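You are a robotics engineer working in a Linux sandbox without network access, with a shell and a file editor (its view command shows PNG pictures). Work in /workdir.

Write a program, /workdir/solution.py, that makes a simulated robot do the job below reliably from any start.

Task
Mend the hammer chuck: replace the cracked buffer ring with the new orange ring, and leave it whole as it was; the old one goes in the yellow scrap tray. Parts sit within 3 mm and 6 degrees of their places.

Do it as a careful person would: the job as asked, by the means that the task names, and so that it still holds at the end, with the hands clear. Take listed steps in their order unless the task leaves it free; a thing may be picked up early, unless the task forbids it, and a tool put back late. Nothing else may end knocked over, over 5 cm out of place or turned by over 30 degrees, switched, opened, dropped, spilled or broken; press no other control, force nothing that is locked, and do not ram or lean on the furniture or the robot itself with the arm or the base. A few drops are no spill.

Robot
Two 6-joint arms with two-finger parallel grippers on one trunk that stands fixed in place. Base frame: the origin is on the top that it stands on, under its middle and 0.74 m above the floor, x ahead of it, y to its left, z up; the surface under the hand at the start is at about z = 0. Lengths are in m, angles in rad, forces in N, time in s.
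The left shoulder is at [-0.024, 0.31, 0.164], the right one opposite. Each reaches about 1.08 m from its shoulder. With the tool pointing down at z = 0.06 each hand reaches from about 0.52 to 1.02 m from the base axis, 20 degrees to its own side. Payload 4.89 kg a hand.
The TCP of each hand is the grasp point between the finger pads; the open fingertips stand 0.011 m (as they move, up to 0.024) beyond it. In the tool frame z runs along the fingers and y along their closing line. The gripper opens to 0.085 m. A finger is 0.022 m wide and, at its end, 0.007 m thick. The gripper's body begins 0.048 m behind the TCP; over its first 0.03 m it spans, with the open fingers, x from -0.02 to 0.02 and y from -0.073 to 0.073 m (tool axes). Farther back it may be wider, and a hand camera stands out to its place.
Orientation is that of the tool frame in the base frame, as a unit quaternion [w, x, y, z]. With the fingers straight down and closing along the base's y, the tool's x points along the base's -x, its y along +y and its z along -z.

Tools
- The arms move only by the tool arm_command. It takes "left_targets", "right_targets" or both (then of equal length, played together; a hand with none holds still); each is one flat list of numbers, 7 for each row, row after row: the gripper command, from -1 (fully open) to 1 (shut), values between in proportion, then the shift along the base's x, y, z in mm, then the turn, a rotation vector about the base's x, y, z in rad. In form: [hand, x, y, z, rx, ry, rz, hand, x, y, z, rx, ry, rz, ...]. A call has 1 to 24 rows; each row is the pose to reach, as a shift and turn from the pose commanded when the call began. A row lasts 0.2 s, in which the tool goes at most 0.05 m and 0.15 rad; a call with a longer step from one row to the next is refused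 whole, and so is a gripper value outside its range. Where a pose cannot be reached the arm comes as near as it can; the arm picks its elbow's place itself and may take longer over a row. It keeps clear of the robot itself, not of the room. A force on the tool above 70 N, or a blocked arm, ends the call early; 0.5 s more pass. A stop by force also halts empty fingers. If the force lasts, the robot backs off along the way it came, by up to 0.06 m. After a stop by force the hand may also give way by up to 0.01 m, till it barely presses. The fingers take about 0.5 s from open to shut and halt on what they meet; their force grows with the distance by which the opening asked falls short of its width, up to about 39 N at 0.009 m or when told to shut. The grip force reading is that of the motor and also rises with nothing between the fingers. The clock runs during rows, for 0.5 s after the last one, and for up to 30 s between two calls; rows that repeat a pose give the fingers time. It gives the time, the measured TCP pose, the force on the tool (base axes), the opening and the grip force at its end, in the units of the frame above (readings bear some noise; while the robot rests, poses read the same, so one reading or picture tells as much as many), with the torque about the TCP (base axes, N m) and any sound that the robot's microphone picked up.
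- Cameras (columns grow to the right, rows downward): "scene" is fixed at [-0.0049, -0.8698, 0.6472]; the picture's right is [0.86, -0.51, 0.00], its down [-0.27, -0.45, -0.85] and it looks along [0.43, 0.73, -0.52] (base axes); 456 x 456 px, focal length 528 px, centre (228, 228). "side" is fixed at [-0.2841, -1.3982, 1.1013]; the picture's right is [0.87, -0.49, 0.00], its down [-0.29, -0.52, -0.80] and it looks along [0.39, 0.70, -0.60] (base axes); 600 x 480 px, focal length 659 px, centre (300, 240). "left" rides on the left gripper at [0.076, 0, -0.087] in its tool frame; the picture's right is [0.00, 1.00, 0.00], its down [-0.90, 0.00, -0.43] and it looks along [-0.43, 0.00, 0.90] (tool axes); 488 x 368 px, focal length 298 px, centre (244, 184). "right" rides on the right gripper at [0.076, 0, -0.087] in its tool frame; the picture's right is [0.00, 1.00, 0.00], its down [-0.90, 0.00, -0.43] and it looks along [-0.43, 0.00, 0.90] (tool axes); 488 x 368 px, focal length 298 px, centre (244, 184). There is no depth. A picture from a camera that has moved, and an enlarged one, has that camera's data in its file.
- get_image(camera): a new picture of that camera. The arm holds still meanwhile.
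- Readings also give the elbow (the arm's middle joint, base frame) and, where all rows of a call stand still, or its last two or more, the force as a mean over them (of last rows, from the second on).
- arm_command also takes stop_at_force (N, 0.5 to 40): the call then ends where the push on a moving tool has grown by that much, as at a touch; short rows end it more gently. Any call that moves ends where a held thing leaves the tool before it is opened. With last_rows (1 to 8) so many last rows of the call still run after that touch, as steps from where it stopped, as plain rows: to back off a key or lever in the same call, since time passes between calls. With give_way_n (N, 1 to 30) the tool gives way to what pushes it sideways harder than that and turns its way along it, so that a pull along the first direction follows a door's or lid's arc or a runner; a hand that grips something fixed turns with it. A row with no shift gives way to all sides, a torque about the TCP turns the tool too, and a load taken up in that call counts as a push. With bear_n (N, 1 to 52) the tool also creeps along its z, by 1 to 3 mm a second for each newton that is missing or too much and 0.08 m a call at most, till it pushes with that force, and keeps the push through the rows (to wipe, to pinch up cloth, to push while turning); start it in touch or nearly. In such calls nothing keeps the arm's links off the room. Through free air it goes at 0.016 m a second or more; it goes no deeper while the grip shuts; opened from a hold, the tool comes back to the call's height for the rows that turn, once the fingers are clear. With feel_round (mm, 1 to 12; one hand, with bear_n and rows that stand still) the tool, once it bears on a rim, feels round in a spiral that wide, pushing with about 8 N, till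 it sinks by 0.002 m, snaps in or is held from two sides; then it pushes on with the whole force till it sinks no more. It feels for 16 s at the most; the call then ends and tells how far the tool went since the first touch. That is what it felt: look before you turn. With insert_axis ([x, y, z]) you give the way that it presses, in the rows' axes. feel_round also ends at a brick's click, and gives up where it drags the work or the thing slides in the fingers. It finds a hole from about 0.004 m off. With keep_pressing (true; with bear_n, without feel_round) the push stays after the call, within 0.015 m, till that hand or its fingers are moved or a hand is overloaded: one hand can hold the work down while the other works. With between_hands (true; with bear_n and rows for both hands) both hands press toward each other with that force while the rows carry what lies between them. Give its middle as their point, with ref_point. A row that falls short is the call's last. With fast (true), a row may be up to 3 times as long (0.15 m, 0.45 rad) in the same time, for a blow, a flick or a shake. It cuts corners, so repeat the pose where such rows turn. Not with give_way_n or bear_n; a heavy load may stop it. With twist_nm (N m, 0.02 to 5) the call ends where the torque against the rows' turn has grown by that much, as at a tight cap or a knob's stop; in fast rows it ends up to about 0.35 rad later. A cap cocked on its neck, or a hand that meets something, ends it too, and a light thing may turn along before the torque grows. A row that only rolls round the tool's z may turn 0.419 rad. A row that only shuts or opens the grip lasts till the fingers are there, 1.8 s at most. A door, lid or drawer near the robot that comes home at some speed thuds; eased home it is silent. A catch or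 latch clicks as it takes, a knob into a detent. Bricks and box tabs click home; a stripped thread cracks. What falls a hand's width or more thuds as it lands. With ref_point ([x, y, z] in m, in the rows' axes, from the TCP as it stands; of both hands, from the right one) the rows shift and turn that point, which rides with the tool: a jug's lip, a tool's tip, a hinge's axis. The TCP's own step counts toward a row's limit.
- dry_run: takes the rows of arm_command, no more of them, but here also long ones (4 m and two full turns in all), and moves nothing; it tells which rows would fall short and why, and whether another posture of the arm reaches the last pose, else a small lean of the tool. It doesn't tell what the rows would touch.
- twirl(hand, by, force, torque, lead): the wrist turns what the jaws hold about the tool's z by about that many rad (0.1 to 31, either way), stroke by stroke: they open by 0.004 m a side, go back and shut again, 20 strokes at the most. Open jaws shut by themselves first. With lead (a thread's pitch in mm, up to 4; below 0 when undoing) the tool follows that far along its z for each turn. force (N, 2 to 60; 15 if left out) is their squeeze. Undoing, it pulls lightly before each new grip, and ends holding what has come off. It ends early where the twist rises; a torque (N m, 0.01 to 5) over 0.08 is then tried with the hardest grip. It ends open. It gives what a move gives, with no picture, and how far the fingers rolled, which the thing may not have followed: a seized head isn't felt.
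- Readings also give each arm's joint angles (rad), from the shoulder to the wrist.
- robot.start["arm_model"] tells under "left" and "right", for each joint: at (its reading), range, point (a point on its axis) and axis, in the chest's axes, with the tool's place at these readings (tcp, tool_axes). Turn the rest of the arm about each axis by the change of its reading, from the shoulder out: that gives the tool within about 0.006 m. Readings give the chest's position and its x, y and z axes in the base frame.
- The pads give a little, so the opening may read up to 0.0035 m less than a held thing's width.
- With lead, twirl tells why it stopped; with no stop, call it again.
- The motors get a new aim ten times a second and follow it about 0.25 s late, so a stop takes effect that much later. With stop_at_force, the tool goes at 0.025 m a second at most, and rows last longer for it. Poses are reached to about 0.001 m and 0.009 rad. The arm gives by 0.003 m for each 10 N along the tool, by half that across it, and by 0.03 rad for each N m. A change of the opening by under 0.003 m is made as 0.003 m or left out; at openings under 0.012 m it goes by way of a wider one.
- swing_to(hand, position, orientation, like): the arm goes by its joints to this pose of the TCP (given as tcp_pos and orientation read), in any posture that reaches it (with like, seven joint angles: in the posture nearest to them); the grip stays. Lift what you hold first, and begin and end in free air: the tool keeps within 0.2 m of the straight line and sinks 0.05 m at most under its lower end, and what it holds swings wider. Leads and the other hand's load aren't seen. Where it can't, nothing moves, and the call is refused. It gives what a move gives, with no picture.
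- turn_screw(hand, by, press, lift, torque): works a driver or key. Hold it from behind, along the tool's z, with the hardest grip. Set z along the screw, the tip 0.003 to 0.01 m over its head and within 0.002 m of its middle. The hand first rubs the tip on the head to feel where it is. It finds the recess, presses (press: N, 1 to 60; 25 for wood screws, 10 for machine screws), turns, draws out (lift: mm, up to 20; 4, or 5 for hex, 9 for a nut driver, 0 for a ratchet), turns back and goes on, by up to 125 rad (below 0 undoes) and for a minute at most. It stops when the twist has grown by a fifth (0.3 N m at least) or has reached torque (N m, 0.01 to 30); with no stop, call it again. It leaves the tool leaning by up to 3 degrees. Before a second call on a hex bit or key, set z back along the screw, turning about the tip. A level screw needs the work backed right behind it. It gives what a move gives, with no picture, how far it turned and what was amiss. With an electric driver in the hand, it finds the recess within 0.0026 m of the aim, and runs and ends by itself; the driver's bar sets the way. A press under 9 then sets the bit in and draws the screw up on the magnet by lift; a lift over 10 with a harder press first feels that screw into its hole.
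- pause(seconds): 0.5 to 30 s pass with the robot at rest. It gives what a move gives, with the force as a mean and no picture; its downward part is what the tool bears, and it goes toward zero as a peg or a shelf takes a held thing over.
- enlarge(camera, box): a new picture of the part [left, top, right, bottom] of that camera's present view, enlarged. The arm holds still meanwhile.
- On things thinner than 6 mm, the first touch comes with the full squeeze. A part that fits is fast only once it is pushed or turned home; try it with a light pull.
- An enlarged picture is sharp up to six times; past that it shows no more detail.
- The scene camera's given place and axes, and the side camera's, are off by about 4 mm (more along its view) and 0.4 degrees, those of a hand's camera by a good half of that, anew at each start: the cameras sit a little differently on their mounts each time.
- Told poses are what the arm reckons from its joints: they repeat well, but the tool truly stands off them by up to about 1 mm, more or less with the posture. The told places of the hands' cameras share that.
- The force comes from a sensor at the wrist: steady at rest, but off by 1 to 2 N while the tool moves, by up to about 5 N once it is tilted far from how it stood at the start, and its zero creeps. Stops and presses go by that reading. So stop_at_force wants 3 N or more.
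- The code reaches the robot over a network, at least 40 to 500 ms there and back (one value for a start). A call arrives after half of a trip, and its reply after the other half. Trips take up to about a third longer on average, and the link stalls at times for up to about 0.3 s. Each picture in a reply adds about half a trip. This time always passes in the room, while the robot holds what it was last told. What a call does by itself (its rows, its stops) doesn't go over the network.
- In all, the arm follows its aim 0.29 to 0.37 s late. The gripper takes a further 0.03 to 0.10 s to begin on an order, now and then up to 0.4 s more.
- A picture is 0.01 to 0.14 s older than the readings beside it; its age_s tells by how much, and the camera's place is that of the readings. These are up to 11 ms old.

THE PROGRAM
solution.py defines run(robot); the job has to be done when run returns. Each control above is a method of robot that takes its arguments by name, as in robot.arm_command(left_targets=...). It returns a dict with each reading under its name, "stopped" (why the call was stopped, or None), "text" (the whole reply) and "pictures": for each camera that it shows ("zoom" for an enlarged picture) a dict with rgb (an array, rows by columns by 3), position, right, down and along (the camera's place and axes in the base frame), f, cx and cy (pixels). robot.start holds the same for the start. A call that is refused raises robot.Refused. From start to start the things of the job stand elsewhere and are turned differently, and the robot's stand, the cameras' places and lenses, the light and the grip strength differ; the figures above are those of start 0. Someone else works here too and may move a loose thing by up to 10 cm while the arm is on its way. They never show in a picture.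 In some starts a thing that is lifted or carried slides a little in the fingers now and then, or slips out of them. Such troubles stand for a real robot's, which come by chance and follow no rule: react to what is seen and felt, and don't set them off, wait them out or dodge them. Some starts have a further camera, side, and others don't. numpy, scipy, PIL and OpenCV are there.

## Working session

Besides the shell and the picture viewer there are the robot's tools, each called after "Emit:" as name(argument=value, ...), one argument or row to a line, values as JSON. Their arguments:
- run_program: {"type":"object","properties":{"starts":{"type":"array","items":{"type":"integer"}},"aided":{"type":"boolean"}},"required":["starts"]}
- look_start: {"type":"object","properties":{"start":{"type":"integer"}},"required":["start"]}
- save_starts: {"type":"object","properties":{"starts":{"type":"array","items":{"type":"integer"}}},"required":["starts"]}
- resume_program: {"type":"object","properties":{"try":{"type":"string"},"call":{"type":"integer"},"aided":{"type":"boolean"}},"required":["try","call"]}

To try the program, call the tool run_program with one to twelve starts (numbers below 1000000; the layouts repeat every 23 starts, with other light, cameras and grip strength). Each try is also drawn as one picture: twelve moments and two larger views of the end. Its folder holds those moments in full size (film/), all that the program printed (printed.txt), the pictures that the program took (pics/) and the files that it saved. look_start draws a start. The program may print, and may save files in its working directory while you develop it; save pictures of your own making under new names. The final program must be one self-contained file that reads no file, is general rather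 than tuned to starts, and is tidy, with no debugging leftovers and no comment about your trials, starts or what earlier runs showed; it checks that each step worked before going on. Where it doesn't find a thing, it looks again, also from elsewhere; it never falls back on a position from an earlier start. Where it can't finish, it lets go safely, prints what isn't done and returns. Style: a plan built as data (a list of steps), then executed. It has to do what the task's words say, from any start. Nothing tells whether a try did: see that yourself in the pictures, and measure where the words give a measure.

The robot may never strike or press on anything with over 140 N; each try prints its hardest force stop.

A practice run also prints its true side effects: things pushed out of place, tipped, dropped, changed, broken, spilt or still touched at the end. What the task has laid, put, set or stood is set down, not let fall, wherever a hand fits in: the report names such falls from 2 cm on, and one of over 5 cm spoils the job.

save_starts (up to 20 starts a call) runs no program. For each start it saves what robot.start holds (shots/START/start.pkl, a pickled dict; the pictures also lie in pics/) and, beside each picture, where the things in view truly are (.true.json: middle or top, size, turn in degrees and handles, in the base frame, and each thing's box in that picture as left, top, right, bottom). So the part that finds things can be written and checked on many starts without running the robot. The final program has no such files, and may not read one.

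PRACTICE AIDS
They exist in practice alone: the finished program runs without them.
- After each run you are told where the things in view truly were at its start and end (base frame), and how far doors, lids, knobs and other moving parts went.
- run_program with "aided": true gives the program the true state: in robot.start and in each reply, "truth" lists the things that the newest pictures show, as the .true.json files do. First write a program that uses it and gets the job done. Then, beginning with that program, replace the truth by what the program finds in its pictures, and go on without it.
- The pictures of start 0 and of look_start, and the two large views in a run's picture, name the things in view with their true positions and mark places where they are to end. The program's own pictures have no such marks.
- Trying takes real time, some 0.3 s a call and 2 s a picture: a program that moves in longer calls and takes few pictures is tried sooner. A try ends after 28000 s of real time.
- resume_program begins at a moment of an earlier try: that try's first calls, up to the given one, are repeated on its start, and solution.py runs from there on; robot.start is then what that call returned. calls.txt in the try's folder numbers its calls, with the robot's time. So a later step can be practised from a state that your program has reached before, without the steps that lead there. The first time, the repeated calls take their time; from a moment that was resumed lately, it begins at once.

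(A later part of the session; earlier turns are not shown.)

Emit:
run_program(
  starts=[85,86,87,88,89,90,91,92,93,94,95,96],
)

```text
start 85: the program ran to its end; ended at 507 s after 320 calls; force stops 0; side effects: none; picture: runs/067_start85/film.png
truly, at the start (base frame, m): hammer nose barrel middle [0.397, -0.281, 0.064], turned -51.0 degrees; orange ring middle [0.314, -0.502, 0.007], turned 141.0 degrees; grey grip sleeve middle [0.397, -0.281, 0.083], turned -51.0 degrees; black dust cap middle [0.397, -0.281, 0.12], turned -51.0 degrees; scrap tray top [0.471, -0.52, 0.004], turned -90.0 degrees; upper drill shell middle [0.392, -0.032, 0.012], turned -90.0 degrees; yellow scrap tray middle [0.471, -0.52, 0.015], turned -90.0 degrees; drill battery middle [0.259, 0.015, 0.024], turned -90.0 degrees; short bronze ring gear middle [0.416, -0.75, 0.007], turned -90.0 degrees; tall black ring gear middle [0.326, -0.75, 0.01], turned -90.0 degrees; grey terminal block middle [0.491, 0.065, 0.015], turned -90.0 degrees; gearbox end cover middle [0.503, -0.75, 0.008], turned -90.0 degrees; green control board middle [0.491, 0.125, 0.016], turned -90.0 degrees; lower drill shell middle [0.337, 0.166, 0.018], turned -90.0 degrees; hammer chuck leaflet middle [0.644, -0.385, 0.133], turned -90.0 degrees; blue capacitor middle [0.491, 0.18, 0.015], turned -90.0 degrees
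truly, at the end (base frame, m): hammer nose barrel middle [0.397, -0.281, 0.064], turned -51.0 degrees; orange ring middle [0.397, -0.281, 0.069], turned 142.0 degrees; grey grip sleeve middle [0.397, -0.281, 0.083], turned -52.0 degrees; black dust cap middle [0.397, -0.281, 0.12], turned -52.0 degrees; cracked buffer ring middle [0.472, -0.52, 0.011], turned -68.0 degrees; scrap tray top [0.471, -0.52, 0.004], turned -90.0 degrees; drill motor middle [0.494, 0.26, 0.018], turned -90.0 degrees; cordless drill leaflet middle [0.637, 0.195, 0.133], turned -90.0 degrees; blue capacitor middle [0.491, 0.18, 0.015], turned -90.0 degrees; hammer chuck leaflet middle [0.644, -0.385, 0.133], turned -90.0 degrees; lower drill shell middle [0.337, 0.166, 0.018], turned -90.0 degrees; green control board middle [0.491, 0.125, 0.016], turned -90.0 degrees; upper drill shell middle [0.392, -0.032, 0.012], turned -90.0 degrees; grey terminal block middle [0.491, 0.065, 0.015], turned -90.0 degrees; trigger switch middle [0.251, 0.388, 0.016], turned -90.0 degrees; yellow scrap tray middle [0.471, -0.52, 0.015], turned -90.0 degrees
orange ring: it sits badly in the fingers
The chuck is mended and the cracked ring lies in the scrap tray.

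start 86: the program ran to its end; ended at 541 s after 295 calls; force stops 0; side effects: none; picture: runs/067_start86/film.png
truly, at the start (base frame, m): hammer nose barrel middle [0.407, -0.355, 0.064], turned -123.0 degrees; orange ring middle [0.295, -0.234, 0.007], turned -47.0 degrees; grey grip sleeve middle [0.407, -0.355, 0.083], turned -123.0 degrees; black dust cap middle [0.407, -0.355, 0.12], turned -123.0 degrees; scrap tray top [0.255, -0.417, 0.004], turned 163.0 degrees; hammer chuck leaflet middle [0.628, -0.141, 0.133], turned -91.0 degrees; short bronze ring gear middle [0.416, -0.6, 0.007], turned -90.0 degrees; gearbox end cover middle [0.503, -0.6, 0.008], turned -90.0 degrees; tall black ring gear middle [0.326, -0.6, 0.01], turned -90.0 degrees; large ball bearing middle [0.426, -0.73, 0.005], turned -90.0 degrees; gearbox housing middle [0.336, -0.72, 0.038], turned -90.0 degrees; upper drill shell middle [0.392, 0.118, 0.012], turned -90.0 degrees; mixer gearbox leaflet middle [0.648, -0.845, 0.133], turned -90.0 degrees
truly, at the end (base frame, m): hammer nose barrel middle [0.407, -0.355, 0.064], turned -123.0 degrees; orange ring middle [0.408, -0.356, 0.069], turned -49.0 degrees; grey grip sleeve middle [0.407, -0.356, 0.083], turned -123.0 degrees; black dust cap middle [0.407, -0.355, 0.12], turned -124.0 degrees; cracked buffer ring middle [0.255, -0.417, 0.011], turned -96.0 degrees; scrap tray top [0.255, -0.417, 0.004], turned 163.0 degrees; yellow scrap tray middle [0.255, -0.417, 0.015], turned 163.0 degrees; hammer chuck leaflet middle [0.628, -0.141, 0.133], turned -91.0 degrees; short bronze ring gear middle [0.416, -0.6, 0.007], turned -90.0 degrees; tall black ring gear middle [0.326, -0.6, 0.01], turned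 -90.0 degrees
orange ring: it is not seen between the fingers
The chuck is mended and the cracked ring lies in the scrap tray.

start 87: the program ran to its end; ended at 999 s after 516 calls; force stops 0; side effects: none; picture: runs/067_start87/film.png
truly, at the start (base frame, m): hammer nose barrel middle [0.332, -0.213, 0.064], turned -110.0 degrees; orange ring middle [0.243, -0.375, 0.007], turned -72.0 degrees; grey grip sleeve middle [0.332, -0.213, 0.083], turned -110.0 degrees; black dust cap middle [0.332, -0.213, 0.12], turned -110.0 degrees; scrap tray top [0.383, -0.361, 0.004], turned 25.0 degrees; short bronze ring gear middle [0.416, -0.6, 0.007], turned -90.0 degrees; gearbox end cover middle [0.503, -0.6, 0.008], turned -90.0 degrees; tall black ring gear middle [0.326, -0.6, 0.01], turned -90.0 degrees; gearbox housing middle [0.336, -0.72, 0.038], turned -90.0 degrees; large ball bearing middle [0.426, -0.73, 0.005], turned -90.0 degrees; hammer chuck leaflet middle [0.603, -0.202, 0.133], turned -97.0 degrees; mixer gearbox leaflet middle [0.648, -0.845, 0.133], turned -90.0 degrees; yellow scrap tray middle [0.383, -0.361, 0.015], turned 25.0 degrees; upper drill shell middle [0.392, 0.118, 0.012], turned -90.0 degrees
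truly, at the end (base frame, m): hammer nose barrel middle [0.332, -0.213, 0.064], turned -110.0 degrees; orange ring middle [0.332, -0.213, 0.069], turned -70.0 degrees; grey grip sleeve middle [0.333, -0.214, 0.083], turned -179.0 degrees; black dust cap middle [0.332, -0.213, 0.12], turned -110.0 degrees; cracked buffer ring middle [0.383, -0.359, 0.011], turned -146.0 degrees; scrap tray top [0.383, -0.361, 0.004], turned 25.0 degrees; yellow scrap tray middle [0.383, -0.361, 0.015], turned 25.0 degrees; hammer chuck leaflet middle [0.603, -0.202, 0.133], turned -97.0 degrees
grip sleeve: it slipped out of the fingers
grip sleeve: it is no longer under the hand
grip sleeve: it slipped out of the fingers
grip sleeve: it slipped out of the fingers
stop ring: it slipped out of the fingers
The chuck is mended and the cracked ring lies in the scrap tray.

start 88: the program ran to its end; ended at 421 s after 294 calls; force stops 0; side effects: none; picture: runs/067_start88/film.png
truly, at the start (base frame, m): hammer nose barrel middle [0.305, -0.387, 0.064], turned -72.0 degrees; orange ring middle [0.42, -0.334, 0.007], turned 70.0 degrees; grey grip sleeve middle [0.305, -0.387, 0.083], turned -72.0 degrees; black dust cap middle [0.305, -0.387, 0.12], turned -72.0 degrees; scrap tray top [0.471, -0.52, 0.004], turned -90.0 degrees; yellow scrap tray middle [0.471, -0.52, 0.015], turned -90.0 degrees; hammer chuck leaflet middle [0.637, -0.402, 0.133], turned -88.0 degrees; upper drill shell middle [0.392, -0.032, 0.012], turned -90.0 degrees; drill battery middle [0.259, 0.015, 0.024], turned -90.0 degrees; grey terminal block middle [0.491, 0.065, 0.015], turned -90.0 degrees; green control board middle [0.491, 0.125, 0.016], turned -90.0 degrees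; lower drill shell middle [0.337, 0.166, 0.018], turned -90.0 degrees; short bronze ring gear middle [0.416, -0.75, 0.007], turned -90.0 degrees; tall black ring gear middle [0.326, -0.75, 0.01], turned -90.0 degrees; blue capacitor middle [0.491, 0.18, 0.015], turned -90.0 degrees; gearbox end cover middle [0.503, -0.75, 0.008], turned -90.0 degrees
truly, at the end (base frame, m): hammer nose barrel middle [0.304, -0.386, 0.064], turned -72.0 degrees; orange ring middle [0.304, -0.387, 0.069], turned 70.0 degrees; grey grip sleeve middle [0.304, -0.387, 0.083], turned -72.0 degrees; black dust cap middle [0.304, -0.386, 0.12], turned -72.0 degrees; cracked buffer ring middle [0.472, -0.515, 0.011], turned -97.0 degrees; scrap tray top [0.471, -0.52, 0.004], turned -90.0 degrees; drill motor middle [0.494, 0.26, 0.018], turned -90.0 degrees; cordless drill leaflet middle [0.637, 0.195, 0.133], turned -90.0 degrees; blue capacitor middle [0.491, 0.18, 0.015], turned -90.0 degrees; lower drill shell middle [0.337, 0.166, 0.018], turned -90.0 degrees; green control board middle [0.491, 0.125, 0.016], turned -90.0 degrees; yellow scrap tray middle [0.471, -0.52, 0.015], turned -90.0 degrees; grey terminal block middle [0.491, 0.065, 0.015], turned -90.0 degrees; trigger switch middle [0.251, 0.388, 0.016], turned -90.0 degrees; hammer chuck leaflet middle [0.637, -0.402, 0.133], turned -88.0 degrees; drill battery middle [0.259, 0.015, 0.024], turned -90.0 degrees
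orange ring: it is not seen between the fingers
The chuck is mended and the cracked ring lies in the scrap tray.

start 89: the program ran to its end; ended at 521 s after 302 calls; force stops 0; side effects: none; picture: runs/067_start89/film.png
truly, at the start (base frame, m): hammer nose barrel middle [0.433, -0.182, 0.064], turned -116.0 degrees; orange ring middle [0.227, -0.353, 0.007], turned -141.0 degrees; grey grip sleeve middle [0.433, -0.182, 0.083], turned -116.0 degrees; black dust cap middle [0.433, -0.182, 0.12], turned -116.0 degrees; scrap tray top [0.471, -0.37, 0.004], turned -90.0 degrees; hammer chuck leaflet middle [0.64, -0.23, 0.133], turned -90.0 degrees; tall black ring gear middle [0.326, -0.6, 0.01], turned -90.0 degrees; short bronze ring gear middle [0.416, -0.6, 0.007], turned -90.0 degrees; yellow scrap tray middle [0.471, -0.37, 0.015], turned -90.0 degrees; gearbox end cover middle [0.503, -0.6, 0.008], turned -90.0 degrees; upper drill shell middle [0.392, 0.118, 0.012], turned -90.0 degrees; gearbox housing middle [0.336, -0.72, 0.038], turned -90.0 degrees; large ball bearing middle [0.426, -0.73, 0.005], turned -90.0 degrees; grey terminal block middle [0.491, 0.215, 0.015], turned -90.0 degrees
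truly, at the end (base frame, m): hammer nose barrel middle [0.433, -0.182, 0.064], turned -116.0 degrees; orange ring middle [0.434, -0.183, 0.069], turned -143.0 degrees; grey grip sleeve middle [0.434, -0.183, 0.083], turned -116.0 degrees; black dust cap middle [0.433, -0.182, 0.12], turned -112.0 degrees; cracked buffer ring middle [0.47, -0.371, 0.011], turned -160.0 degrees; scrap tray top [0.471, -0.37, 0.004], turned -90.0 degrees; hammer chuck leaflet middle [0.64, -0.23, 0.133], turned -90.0 degrees; yellow scrap tray middle [0.471, -0.37, 0.015], turned -90.0 degrees; upper drill shell middle [0.392, 0.118, 0.012], turned -90.0 degrees
dust cap: it slipped out of the fingers
The chuck is mended and the cracked ring lies in the scrap tray.

start 90: the program ran to its end; ended at 452 s after 298 calls; force stops 0; side effects: none; picture: runs/067_start90/film.png
truly, at the start (base frame, m): hammer nose barrel middle [0.334, -0.184, 0.064], turned -137.0 degrees; orange ring middle [0.258, -0.422, 0.007], turned -131.0 degrees; grey grip sleeve middle [0.334, -0.184, 0.083], turned -137.0 degrees; black dust cap middle [0.334, -0.184, 0.12], turned -137.0 degrees; scrap tray top [0.375, -0.337, 0.004], turned 12.0 degrees; short bronze ring gear middle [0.416, -0.6, 0.007], turned -90.0 degrees; hammer chuck leaflet middle [0.578, -0.189, 0.133], turned -92.0 degrees; tall black ring gear middle [0.326, -0.6, 0.01], turned -90.0 degrees; gearbox end cover middle [0.503, -0.6, 0.008], turned -90.0 degrees; gearbox housing middle [0.336, -0.72, 0.038], turned -90.0 degrees; yellow scrap tray middle [0.375, -0.337, 0.015], turned 12.0 degrees; large ball bearing middle [0.426, -0.73, 0.005], turned -90.0 degrees; upper drill shell middle [0.392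, 0.118, 0.012], turned -90.0 degrees; grey terminal block middle [0.491, 0.215, 0.015], turned -90.0 degrees; green control board middle [0.491, 0.275, 0.016], turned -90.0 degrees
truly, at the end (base frame, m): hammer nose barrel middle [0.334, -0.184, 0.064], turned -137.0 degrees; orange ring middle [0.334, -0.183, 0.069], turned -128.0 degrees; grey grip sleeve middle [0.334, -0.184, 0.083], turned -137.0 degrees; black dust cap middle [0.334, -0.184, 0.12], turned -137.0 degrees; cracked buffer ring middle [0.375, -0.335, 0.011], turned 129.0 degrees; scrap tray top [0.375, -0.337, 0.004], turned 12.0 degrees; hammer chuck leaflet middle [0.578, -0.189, 0.133], turned -92.0 degrees; yellow scrap tray middle [0.375, -0.337, 0.015], turned 12.0 degrees; upper drill shell middle [0.392, 0.118, 0.012], turned -90.0 degrees
orange ring: it is not seen between the fingers
The chuck is mended and the cracked ring lies in the scrap tray.

start 91: the program ran to its end; ended at 501 s after 294 calls; force stops 0; side effects: none; picture: runs/067_start91/film.png
truly, at the start (base frame, m): hammer nose barrel middle [0.425, -0.115, 0.064], turned -108.0 degrees; orange ring middle [0.265, -0.407, 0.007], turned 33.0 degrees; grey grip sleeve middle [0.425, -0.115, 0.083], turned -108.0 degrees; black dust cap middle [0.425, -0.115, 0.12], turned -108.0 degrees; scrap tray top [0.428, -0.333, 0.004], turned 147.0 degrees; hammer chuck leaflet middle [0.629, -0.247, 0.133], turned -87.0 degrees; upper drill shell middle [0.392, 0.118, 0.012], turned -90.0 degrees; yellow scrap tray middle [0.428, -0.333, 0.015], turned 147.0 degrees; gearbox end cover middle [0.503, -0.6, 0.008], turned -90.0 degrees; short bronze ring gear middle [0.416, -0.6, 0.007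], turned -90.0 degrees; drill battery middle [0.259, 0.165, 0.024], turned -90.0 degrees; tall black ring gear middle [0.326, -0.6, 0.01], turned -90.0 degrees; grey terminal block middle [0.491, 0.215, 0.015], turned -90.0 degrees
truly, at the end (base frame, m): hammer nose barrel middle [0.426, -0.115, 0.064], turned -108.0 degrees; orange ring middle [0.426, -0.115, 0.069], turned 38.0 degrees; grey grip sleeve middle [0.426, -0.115, 0.083], turned -107.0 degrees; black dust cap middle [0.426, -0.115, 0.12], turned -110.0 degrees; cracked buffer ring middle [0.428, -0.332, 0.011], turned -143.0 degrees; scrap tray top [0.428, -0.333, 0.004], turned 147.0 degrees; hammer chuck leaflet middle [0.629, -0.247, 0.133], turned -87.0 degrees; upper drill shell middle [0.392, 0.118, 0.012], turned -90.0 degrees; yellow scrap tray middle [0.428, -0.333, 0.015], turned 147.0 degrees
The chuck is mended and the cracked ring lies in the scrap tray.

start 92: the program ran to its end; ended at 450 s after 309 calls; force stops 0; side effects: none; picture: runs/067_start92/film.png
truly, at the start (base frame, m): hammer nose barrel middle [0.394, -0.145, 0.064], turned -63.0 degrees; orange ring middle [0.321, -0.308, 0.007], turned 14.0 degrees; grey grip sleeve middle [0.394, -0.145, 0.083], turned -63.0 degrees; black dust cap middle [0.394, -0.145, 0.12], turned -63.0 degrees; scrap tray top [0.471, -0.37, 0.004], turned -90.0 degrees; gearbox end cover middle [0.503, -0.6, 0.008], turned -90.0 degrees; hammer chuck leaflet middle [0.64, -0.2, 0.133], turned -93.0 degrees; short bronze ring gear middle [0.416, -0.6, 0.007], turned -90.0 degrees; large ball bearing middle [0.426, -0.73, 0.005], turned -90.0 degrees; mixer gearbox leaflet middle [0.648, -0.845, 0.133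], turned -90.0 degrees; upper drill shell middle [0.392, 0.118, 0.012], turned -90.0 degrees; tall black ring gear middle [0.326, -0.6, 0.01], turned -90.0 degrees; gearbox housing middle [0.336, -0.72, 0.038], turned -90.0 degrees; grey terminal block middle [0.491, 0.215, 0.015], turned -90.0 degrees; yellow scrap tray middle [0.471, -0.37, 0.015], turned -90.0 degrees; green control board middle [0.491, 0.275, 0.016], turned -90.0 degrees
truly, at the end (base frame, m): hammer nose barrel middle [0.394, -0.145, 0.064], turned -63.0 degrees; orange ring middle [0.394, -0.145, 0.069], turned 13.0 degrees; grey grip sleeve middle [0.394, -0.145, 0.083], turned -63.0 degrees; black dust cap middle [0.394, -0.145, 0.12], turned -63.0 degrees; cracked buffer ring middle [0.471, -0.37, 0.011], turned -169.0 degrees; scrap tray top [0.471, -0.37, 0.004], turned -90.0 degrees; hammer chuck leaflet middle [0.64, -0.2, 0.133], turned -93.0 degrees; green control board middle [0.491, 0.275, 0.016], turned -90.0 degrees; grey terminal block middle [0.491, 0.215, 0.015], turned -90.0 degrees; lower drill shell middle [0.337, 0.316, 0.018], turned -90.0 degrees; blue capacitor middle [0.491, 0.33, 0.015], turned -90.0 degrees; cordless drill leaflet middle [0.637, 0.345, 0.133], turned -90.0 degrees; upper drill shell middle [0.392, 0.118, 0.012], turned -90.0 degrees; drill battery middle [0.259, 0.165, 0.024], turned -90.0 degrees; drill motor middle [0.494, 0.41, 0.018], turned -90.0 degrees; yellow scrap tray middle [0.471, -0.37, 0.015], turned -90.0 degrees
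The chuck is mended and the cracked ring lies in the scrap tray.

start 93: the program ran to its end; ended at 452 s after 308 calls; force stops 0; side effects: none; picture: runs/067_start93/film.png
truly, at the start (base frame, m): hammer nose barrel middle [0.205, -0.333, 0.064], turned -35.0 degrees; orange ring middle [0.399, -0.225, 0.007], turned 86.0 degrees; grey grip sleeve middle [0.205, -0.333, 0.083], turned -35.0 degrees; black dust cap middle [0.205, -0.333, 0.12], turned -35.0 degrees; scrap tray top [0.471, -0.37, 0.004], turned -90.0 degrees; tall black ring gear middle [0.326, -0.6, 0.01], turned -90.0 degrees; upper drill shell middle [0.392, 0.118, 0.012], turned -90.0 degrees; gearbox housing middle [0.336, -0.72, 0.038], turned -90.0 degrees; hammer chuck leaflet middle [0.629, -0.239, 0.133], turned -90.0 degrees; short bronze ring gear middle [0.416, -0.6, 0.007], turned -90.0 degrees; grey terminal block middle [0.491, 0.215, 0.015], turned -90.0 degrees; large ball bearing middle [0.426, -0.73, 0.005], turned -90.0 degrees; drill battery middle [0.259, 0.165, 0.024], turned -90.0 degrees; green control board middle [0.491, 0.275, 0.016], turned -90.0 degrees; gearbox end cover middle [0.503, -0.6, 0.008], turned -90.0 degrees; yellow scrap tray middle [0.471, -0.37, 0.015], turned -90.0 degrees
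truly, at the end (base frame, m): hammer nose barrel middle [0.205, -0.333, 0.064], turned -35.0 degrees; orange ring middle [0.205, -0.333, 0.069], turned 8.0 degrees; grey grip sleeve middle [0.205, -0.333, 0.083], turned -36.0 degrees; black dust cap middle [0.205, -0.333, 0.12], turned 9.0 degrees; cracked buffer ring middle [0.47, -0.37, 0.011], turned -38.0 degrees; scrap tray top [0.472, -0.37, 0.004], turned -90.0 degrees; tall black ring gear middle [0.326, -0.6, 0.01], turned -90.0 degrees; gearbox housing middle [0.336, -0.72, 0.038], turned -90.0 degrees; short bronze ring gear middle [0.416, -0.6, 0.007], turned -90.0 degrees; gearbox end cover middle [0.503, -0.6, 0.008], turned -90.0 degrees; yellow scrap tray middle [0.472, -0.37, 0.015], turned -90.0 degrees
The chuck is mended and the cracked ring lies in the scrap tray.

start 94: the program ran to its end; ended at 466 s after 301 calls; force stops 0; side effects: none; picture: runs/067_start94/film.png
truly, at the start (base frame, m): hammer nose barrel middle [0.417, -0.155, 0.064], turned -93.0 degrees; orange ring middle [0.347, -0.302, 0.007], turned 60.0 degrees; grey grip sleeve middle [0.417, -0.155, 0.083], turned -93.0 degrees; black dust cap middle [0.417, -0.155, 0.12], turned -93.0 degrees; scrap tray top [0.471, -0.37, 0.004], turned -90.0 degrees; gearbox end cover middle [0.503, -0.6, 0.008], turned -90.0 degrees; short bronze ring gear middle [0.416, -0.6, 0.007], turned -90.0 degrees; yellow scrap tray middle [0.471, -0.37, 0.015], turned -90.0 degrees; tall black ring gear middle [0.326, -0.6, 0.01], turned -90.0 degrees; large ball bearing middle [0.426, -0.73, 0.005], turned -90.0 degrees; gearbox housing middle [0.336, -0.72, 0.038], turned -90.0 degrees; upper drill shell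 middle [0.392, 0.118, 0.012], turned -90.0 degrees; hammer chuck leaflet middle [0.638, -0.232, 0.133], turned -91.0 degrees; mixer gearbox leaflet middle [0.648, -0.845, 0.133], turned -90.0 degrees; drill battery middle [0.259, 0.165, 0.024], turned -90.0 degrees
truly, at the end (base frame, m): hammer nose barrel middle [0.417, -0.155, 0.064], turned -93.0 degrees; orange ring middle [0.417, -0.154, 0.069], turned 61.0 degrees; grey grip sleeve middle [0.417, -0.154, 0.083], turned -95.0 degrees; black dust cap middle [0.417, -0.155, 0.12], turned -95.0 degrees; cracked buffer ring middle [0.47, -0.369, 0.011], turned -125.0 degrees; scrap tray top [0.471, -0.37, 0.004], turned -90.0 degrees; hammer chuck leaflet middle [0.638, -0.232, 0.133], turned -91.0 degrees; green control board middle [0.491, 0.275, 0.016], turned -90.0 degrees; grey terminal block middle [0.491, 0.215, 0.015], turned -90.0 degrees; lower drill shell middle [0.337, 0.316, 0.018], turned -90.0 degrees; cordless drill leaflet middle [0.637, 0.345, 0.133], turned -90.0 degrees; blue capacitor middle [0.491, 0.33, 0.015], turned -90.0 degrees; upper drill shell middle [0.392, 0.118, 0.012], turned -90.0 degrees; drill battery middle [0.259, 0.165, 0.024], turned -90.0 degrees; yellow scrap tray middle [0.471, -0.37, 0.015], turned -90.0 degrees; drill motor middle [0.494, 0.41, 0.018], turned -90.0 degrees
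The chuck is mended and the cracked ring lies in the scrap tray.

start 95: the program ran to its end; ended at 541 s after 356 calls; force stops 0; side effects: none; picture: runs/067_start95/film.png
truly, at the start (base frame, m): hammer nose barrel middle [0.381, -0.355, 0.064], turned -127.0 degrees; orange ring middle [0.36, -0.529, 0.007], turned -161.0 degrees; grey grip sleeve middle [0.381, -0.355, 0.083], turned -127.0 degrees; black dust cap middle [0.381, -0.355, 0.12], turned -127.0 degrees; scrap tray top [0.169, -0.598, 0.004], turned -174.0 degrees; upper drill shell middle [0.392, -0.082, 0.012], turned -90.0 degrees; drill battery middle [0.259, -0.035, 0.024], turned -90.0 degrees; grey terminal block middle [0.491, 0.015, 0.015], turned -90.0 degrees; hammer chuck leaflet middle [0.628, -0.346, 0.133], turned -90.0 degrees; lower drill shell middle [0.337, 0.116, 0.018], turned -90.0 degrees; green control board middle [0.491, 0.075, 0.016], turned -90.0 degrees; yellow scrap tray middle [0.169, -0.598, 0.015], turned -174.0 degrees; blue capacitor middle [0.491, 0.13, 0.015], turned -90.0 degrees; short bronze ring gear middle [0.416, -0.8, 0.007], turned -90.0 degrees; tall black ring gear middle [0.326, -0.8, 0.01], turned -90.0 degrees; cordless drill leaflet middle [0.637, 0.145, 0.133], turned -90.0 degrees
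truly, at the end (base frame, m): hammer nose barrel middle [0.38, -0.355, 0.064], turned -127.0 degrees; orange ring middle [0.38, -0.355, 0.069], turned -159.0 degrees; grey grip sleeve middle [0.38, -0.355, 0.083], turned -127.0 degrees; black dust cap middle [0.38, -0.355, 0.12], turned -128.0 degrees; cracked buffer ring middle [0.168, -0.599, 0.011], turned 58.0 degrees; scrap tray top [0.169, -0.598, 0.004], turned -174.0 degrees; hammer chuck leaflet middle [0.628, -0.346, 0.133], turned -90.0 degrees; drill motor middle [0.494, 0.21, 0.018], turned -90.0 degrees; cordless drill leaflet middle [0.637, 0.145, 0.133], turned -90.0 degrees; blue capacitor middle [0.491, 0.13, 0.015], turned -90.0 degrees; lower drill shell middle [0.337, 0.116, 0.018], turned -90.0 degrees; green control board middle [0.491, 0.075, 0.016], turned -90.0 degrees; trigger switch middle [0.251, 0.338, 0.016], turned -90.0 degrees; upper drill shell middle [0.392, -0.082, 0.012], turned -90.0 degrees; grey terminal block middle [0.491, 0.015, 0.015], turned -90.0 degrees
dust cap: it slipped out of the fingers
dust cap: it sits badly in the fingers
The chuck is mended and the cracked ring lies in the scrap tray.

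start 96: the program ran to its end; ended at 496 s after 330 calls; force stops 0; side effects: none; picture: runs/067_start96/film.png
truly, at the start (base frame, m): hammer nose barrel middle [0.291, -0.41, 0.064], turned -87.0 degrees; orange ring middle [0.293, -0.28, 0.007], turned -45.0 degrees; grey grip sleeve middle [0.291, -0.41, 0.083], turned -87.0 degrees; black dust cap middle [0.291, -0.41, 0.12], turned -87.0 degrees; scrap tray top [0.421, -0.47, 0.004], turned -90.0 degrees; gearbox housing middle [0.286, -0.82, 0.038], turned -90.0 degrees; large ball bearing middle [0.376, -0.83, 0.005], turned -90.0 degrees; upper drill shell middle [0.342, 0.018, 0.012], turned -90.0 degrees; short bronze ring gear middle [0.366, -0.7, 0.007], turned -90.0 degrees; tall black ring gear middle [0.276, -0.7, 0.01], turned -90.0 degrees; mixer gearbox leaflet middle [0.598, -0.945, 0.133], turned -90.0 degrees; gearbox end cover middle [0.453, -0.7, 0.008], turned -90.0 degrees; output carrier middle [0.446, -1.062, 0.034], turned -90.0 degrees; grey terminal block middle [0.441, 0.115, 0.015], turned -90.0 degrees; drill battery middle [0.209, 0.065, 0.024], turned -90.0 degrees; green control board middle [0.441, 0.175, 0.016], turned -90.0 degrees
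truly, at the end (base frame, m): hammer nose barrel middle [0.291, -0.411, 0.064], turned -86.0 degrees; orange ring middle [0.291, -0.412, 0.069], turned -44.0 degrees; grey grip sleeve middle [0.291, -0.412, 0.083], turned -86.0 degrees; black dust cap middle [0.291, -0.411, 0.12], turned -69.0 degrees; cracked buffer ring middle [0.421, -0.47, 0.011], turned -176.0 degrees; scrap tray top [0.421, -0.47, 0.004], turned -90.0 degrees; yellow scrap tray middle [0.421, -0.47, 0.015], turned -90.0 degrees; hammer chuck leaflet middle [0.586, -0.348, 0.133], turned -88.0 degrees
The chuck is mended and the cracked ring lies in the scrap tray.
```

View /workdir/runs/067_start87/film.png

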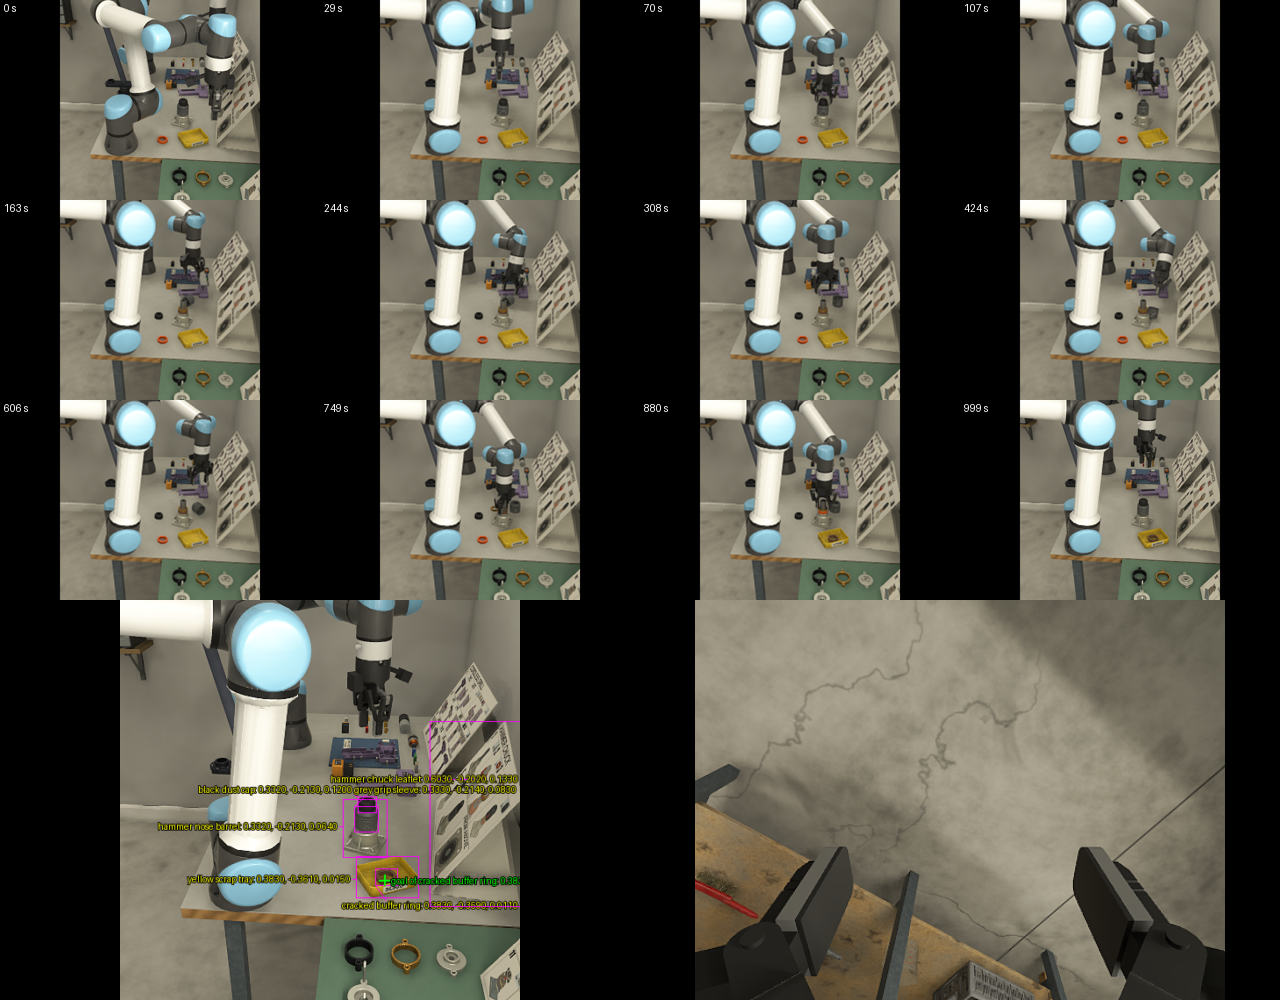

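```bash
cd /workdir && cmp solution.py final_v4.py && echo same && wc -l solution.py && grep -n -i -E "open\(|debug|truth|start [0-9]|TODO" solution.py | head
```

```text
same
1454 solution.py
400:    def is_open(self, point, posts):
809:            if on_fingers or not self.bench.is_open(middle, self.posts(name)):
```

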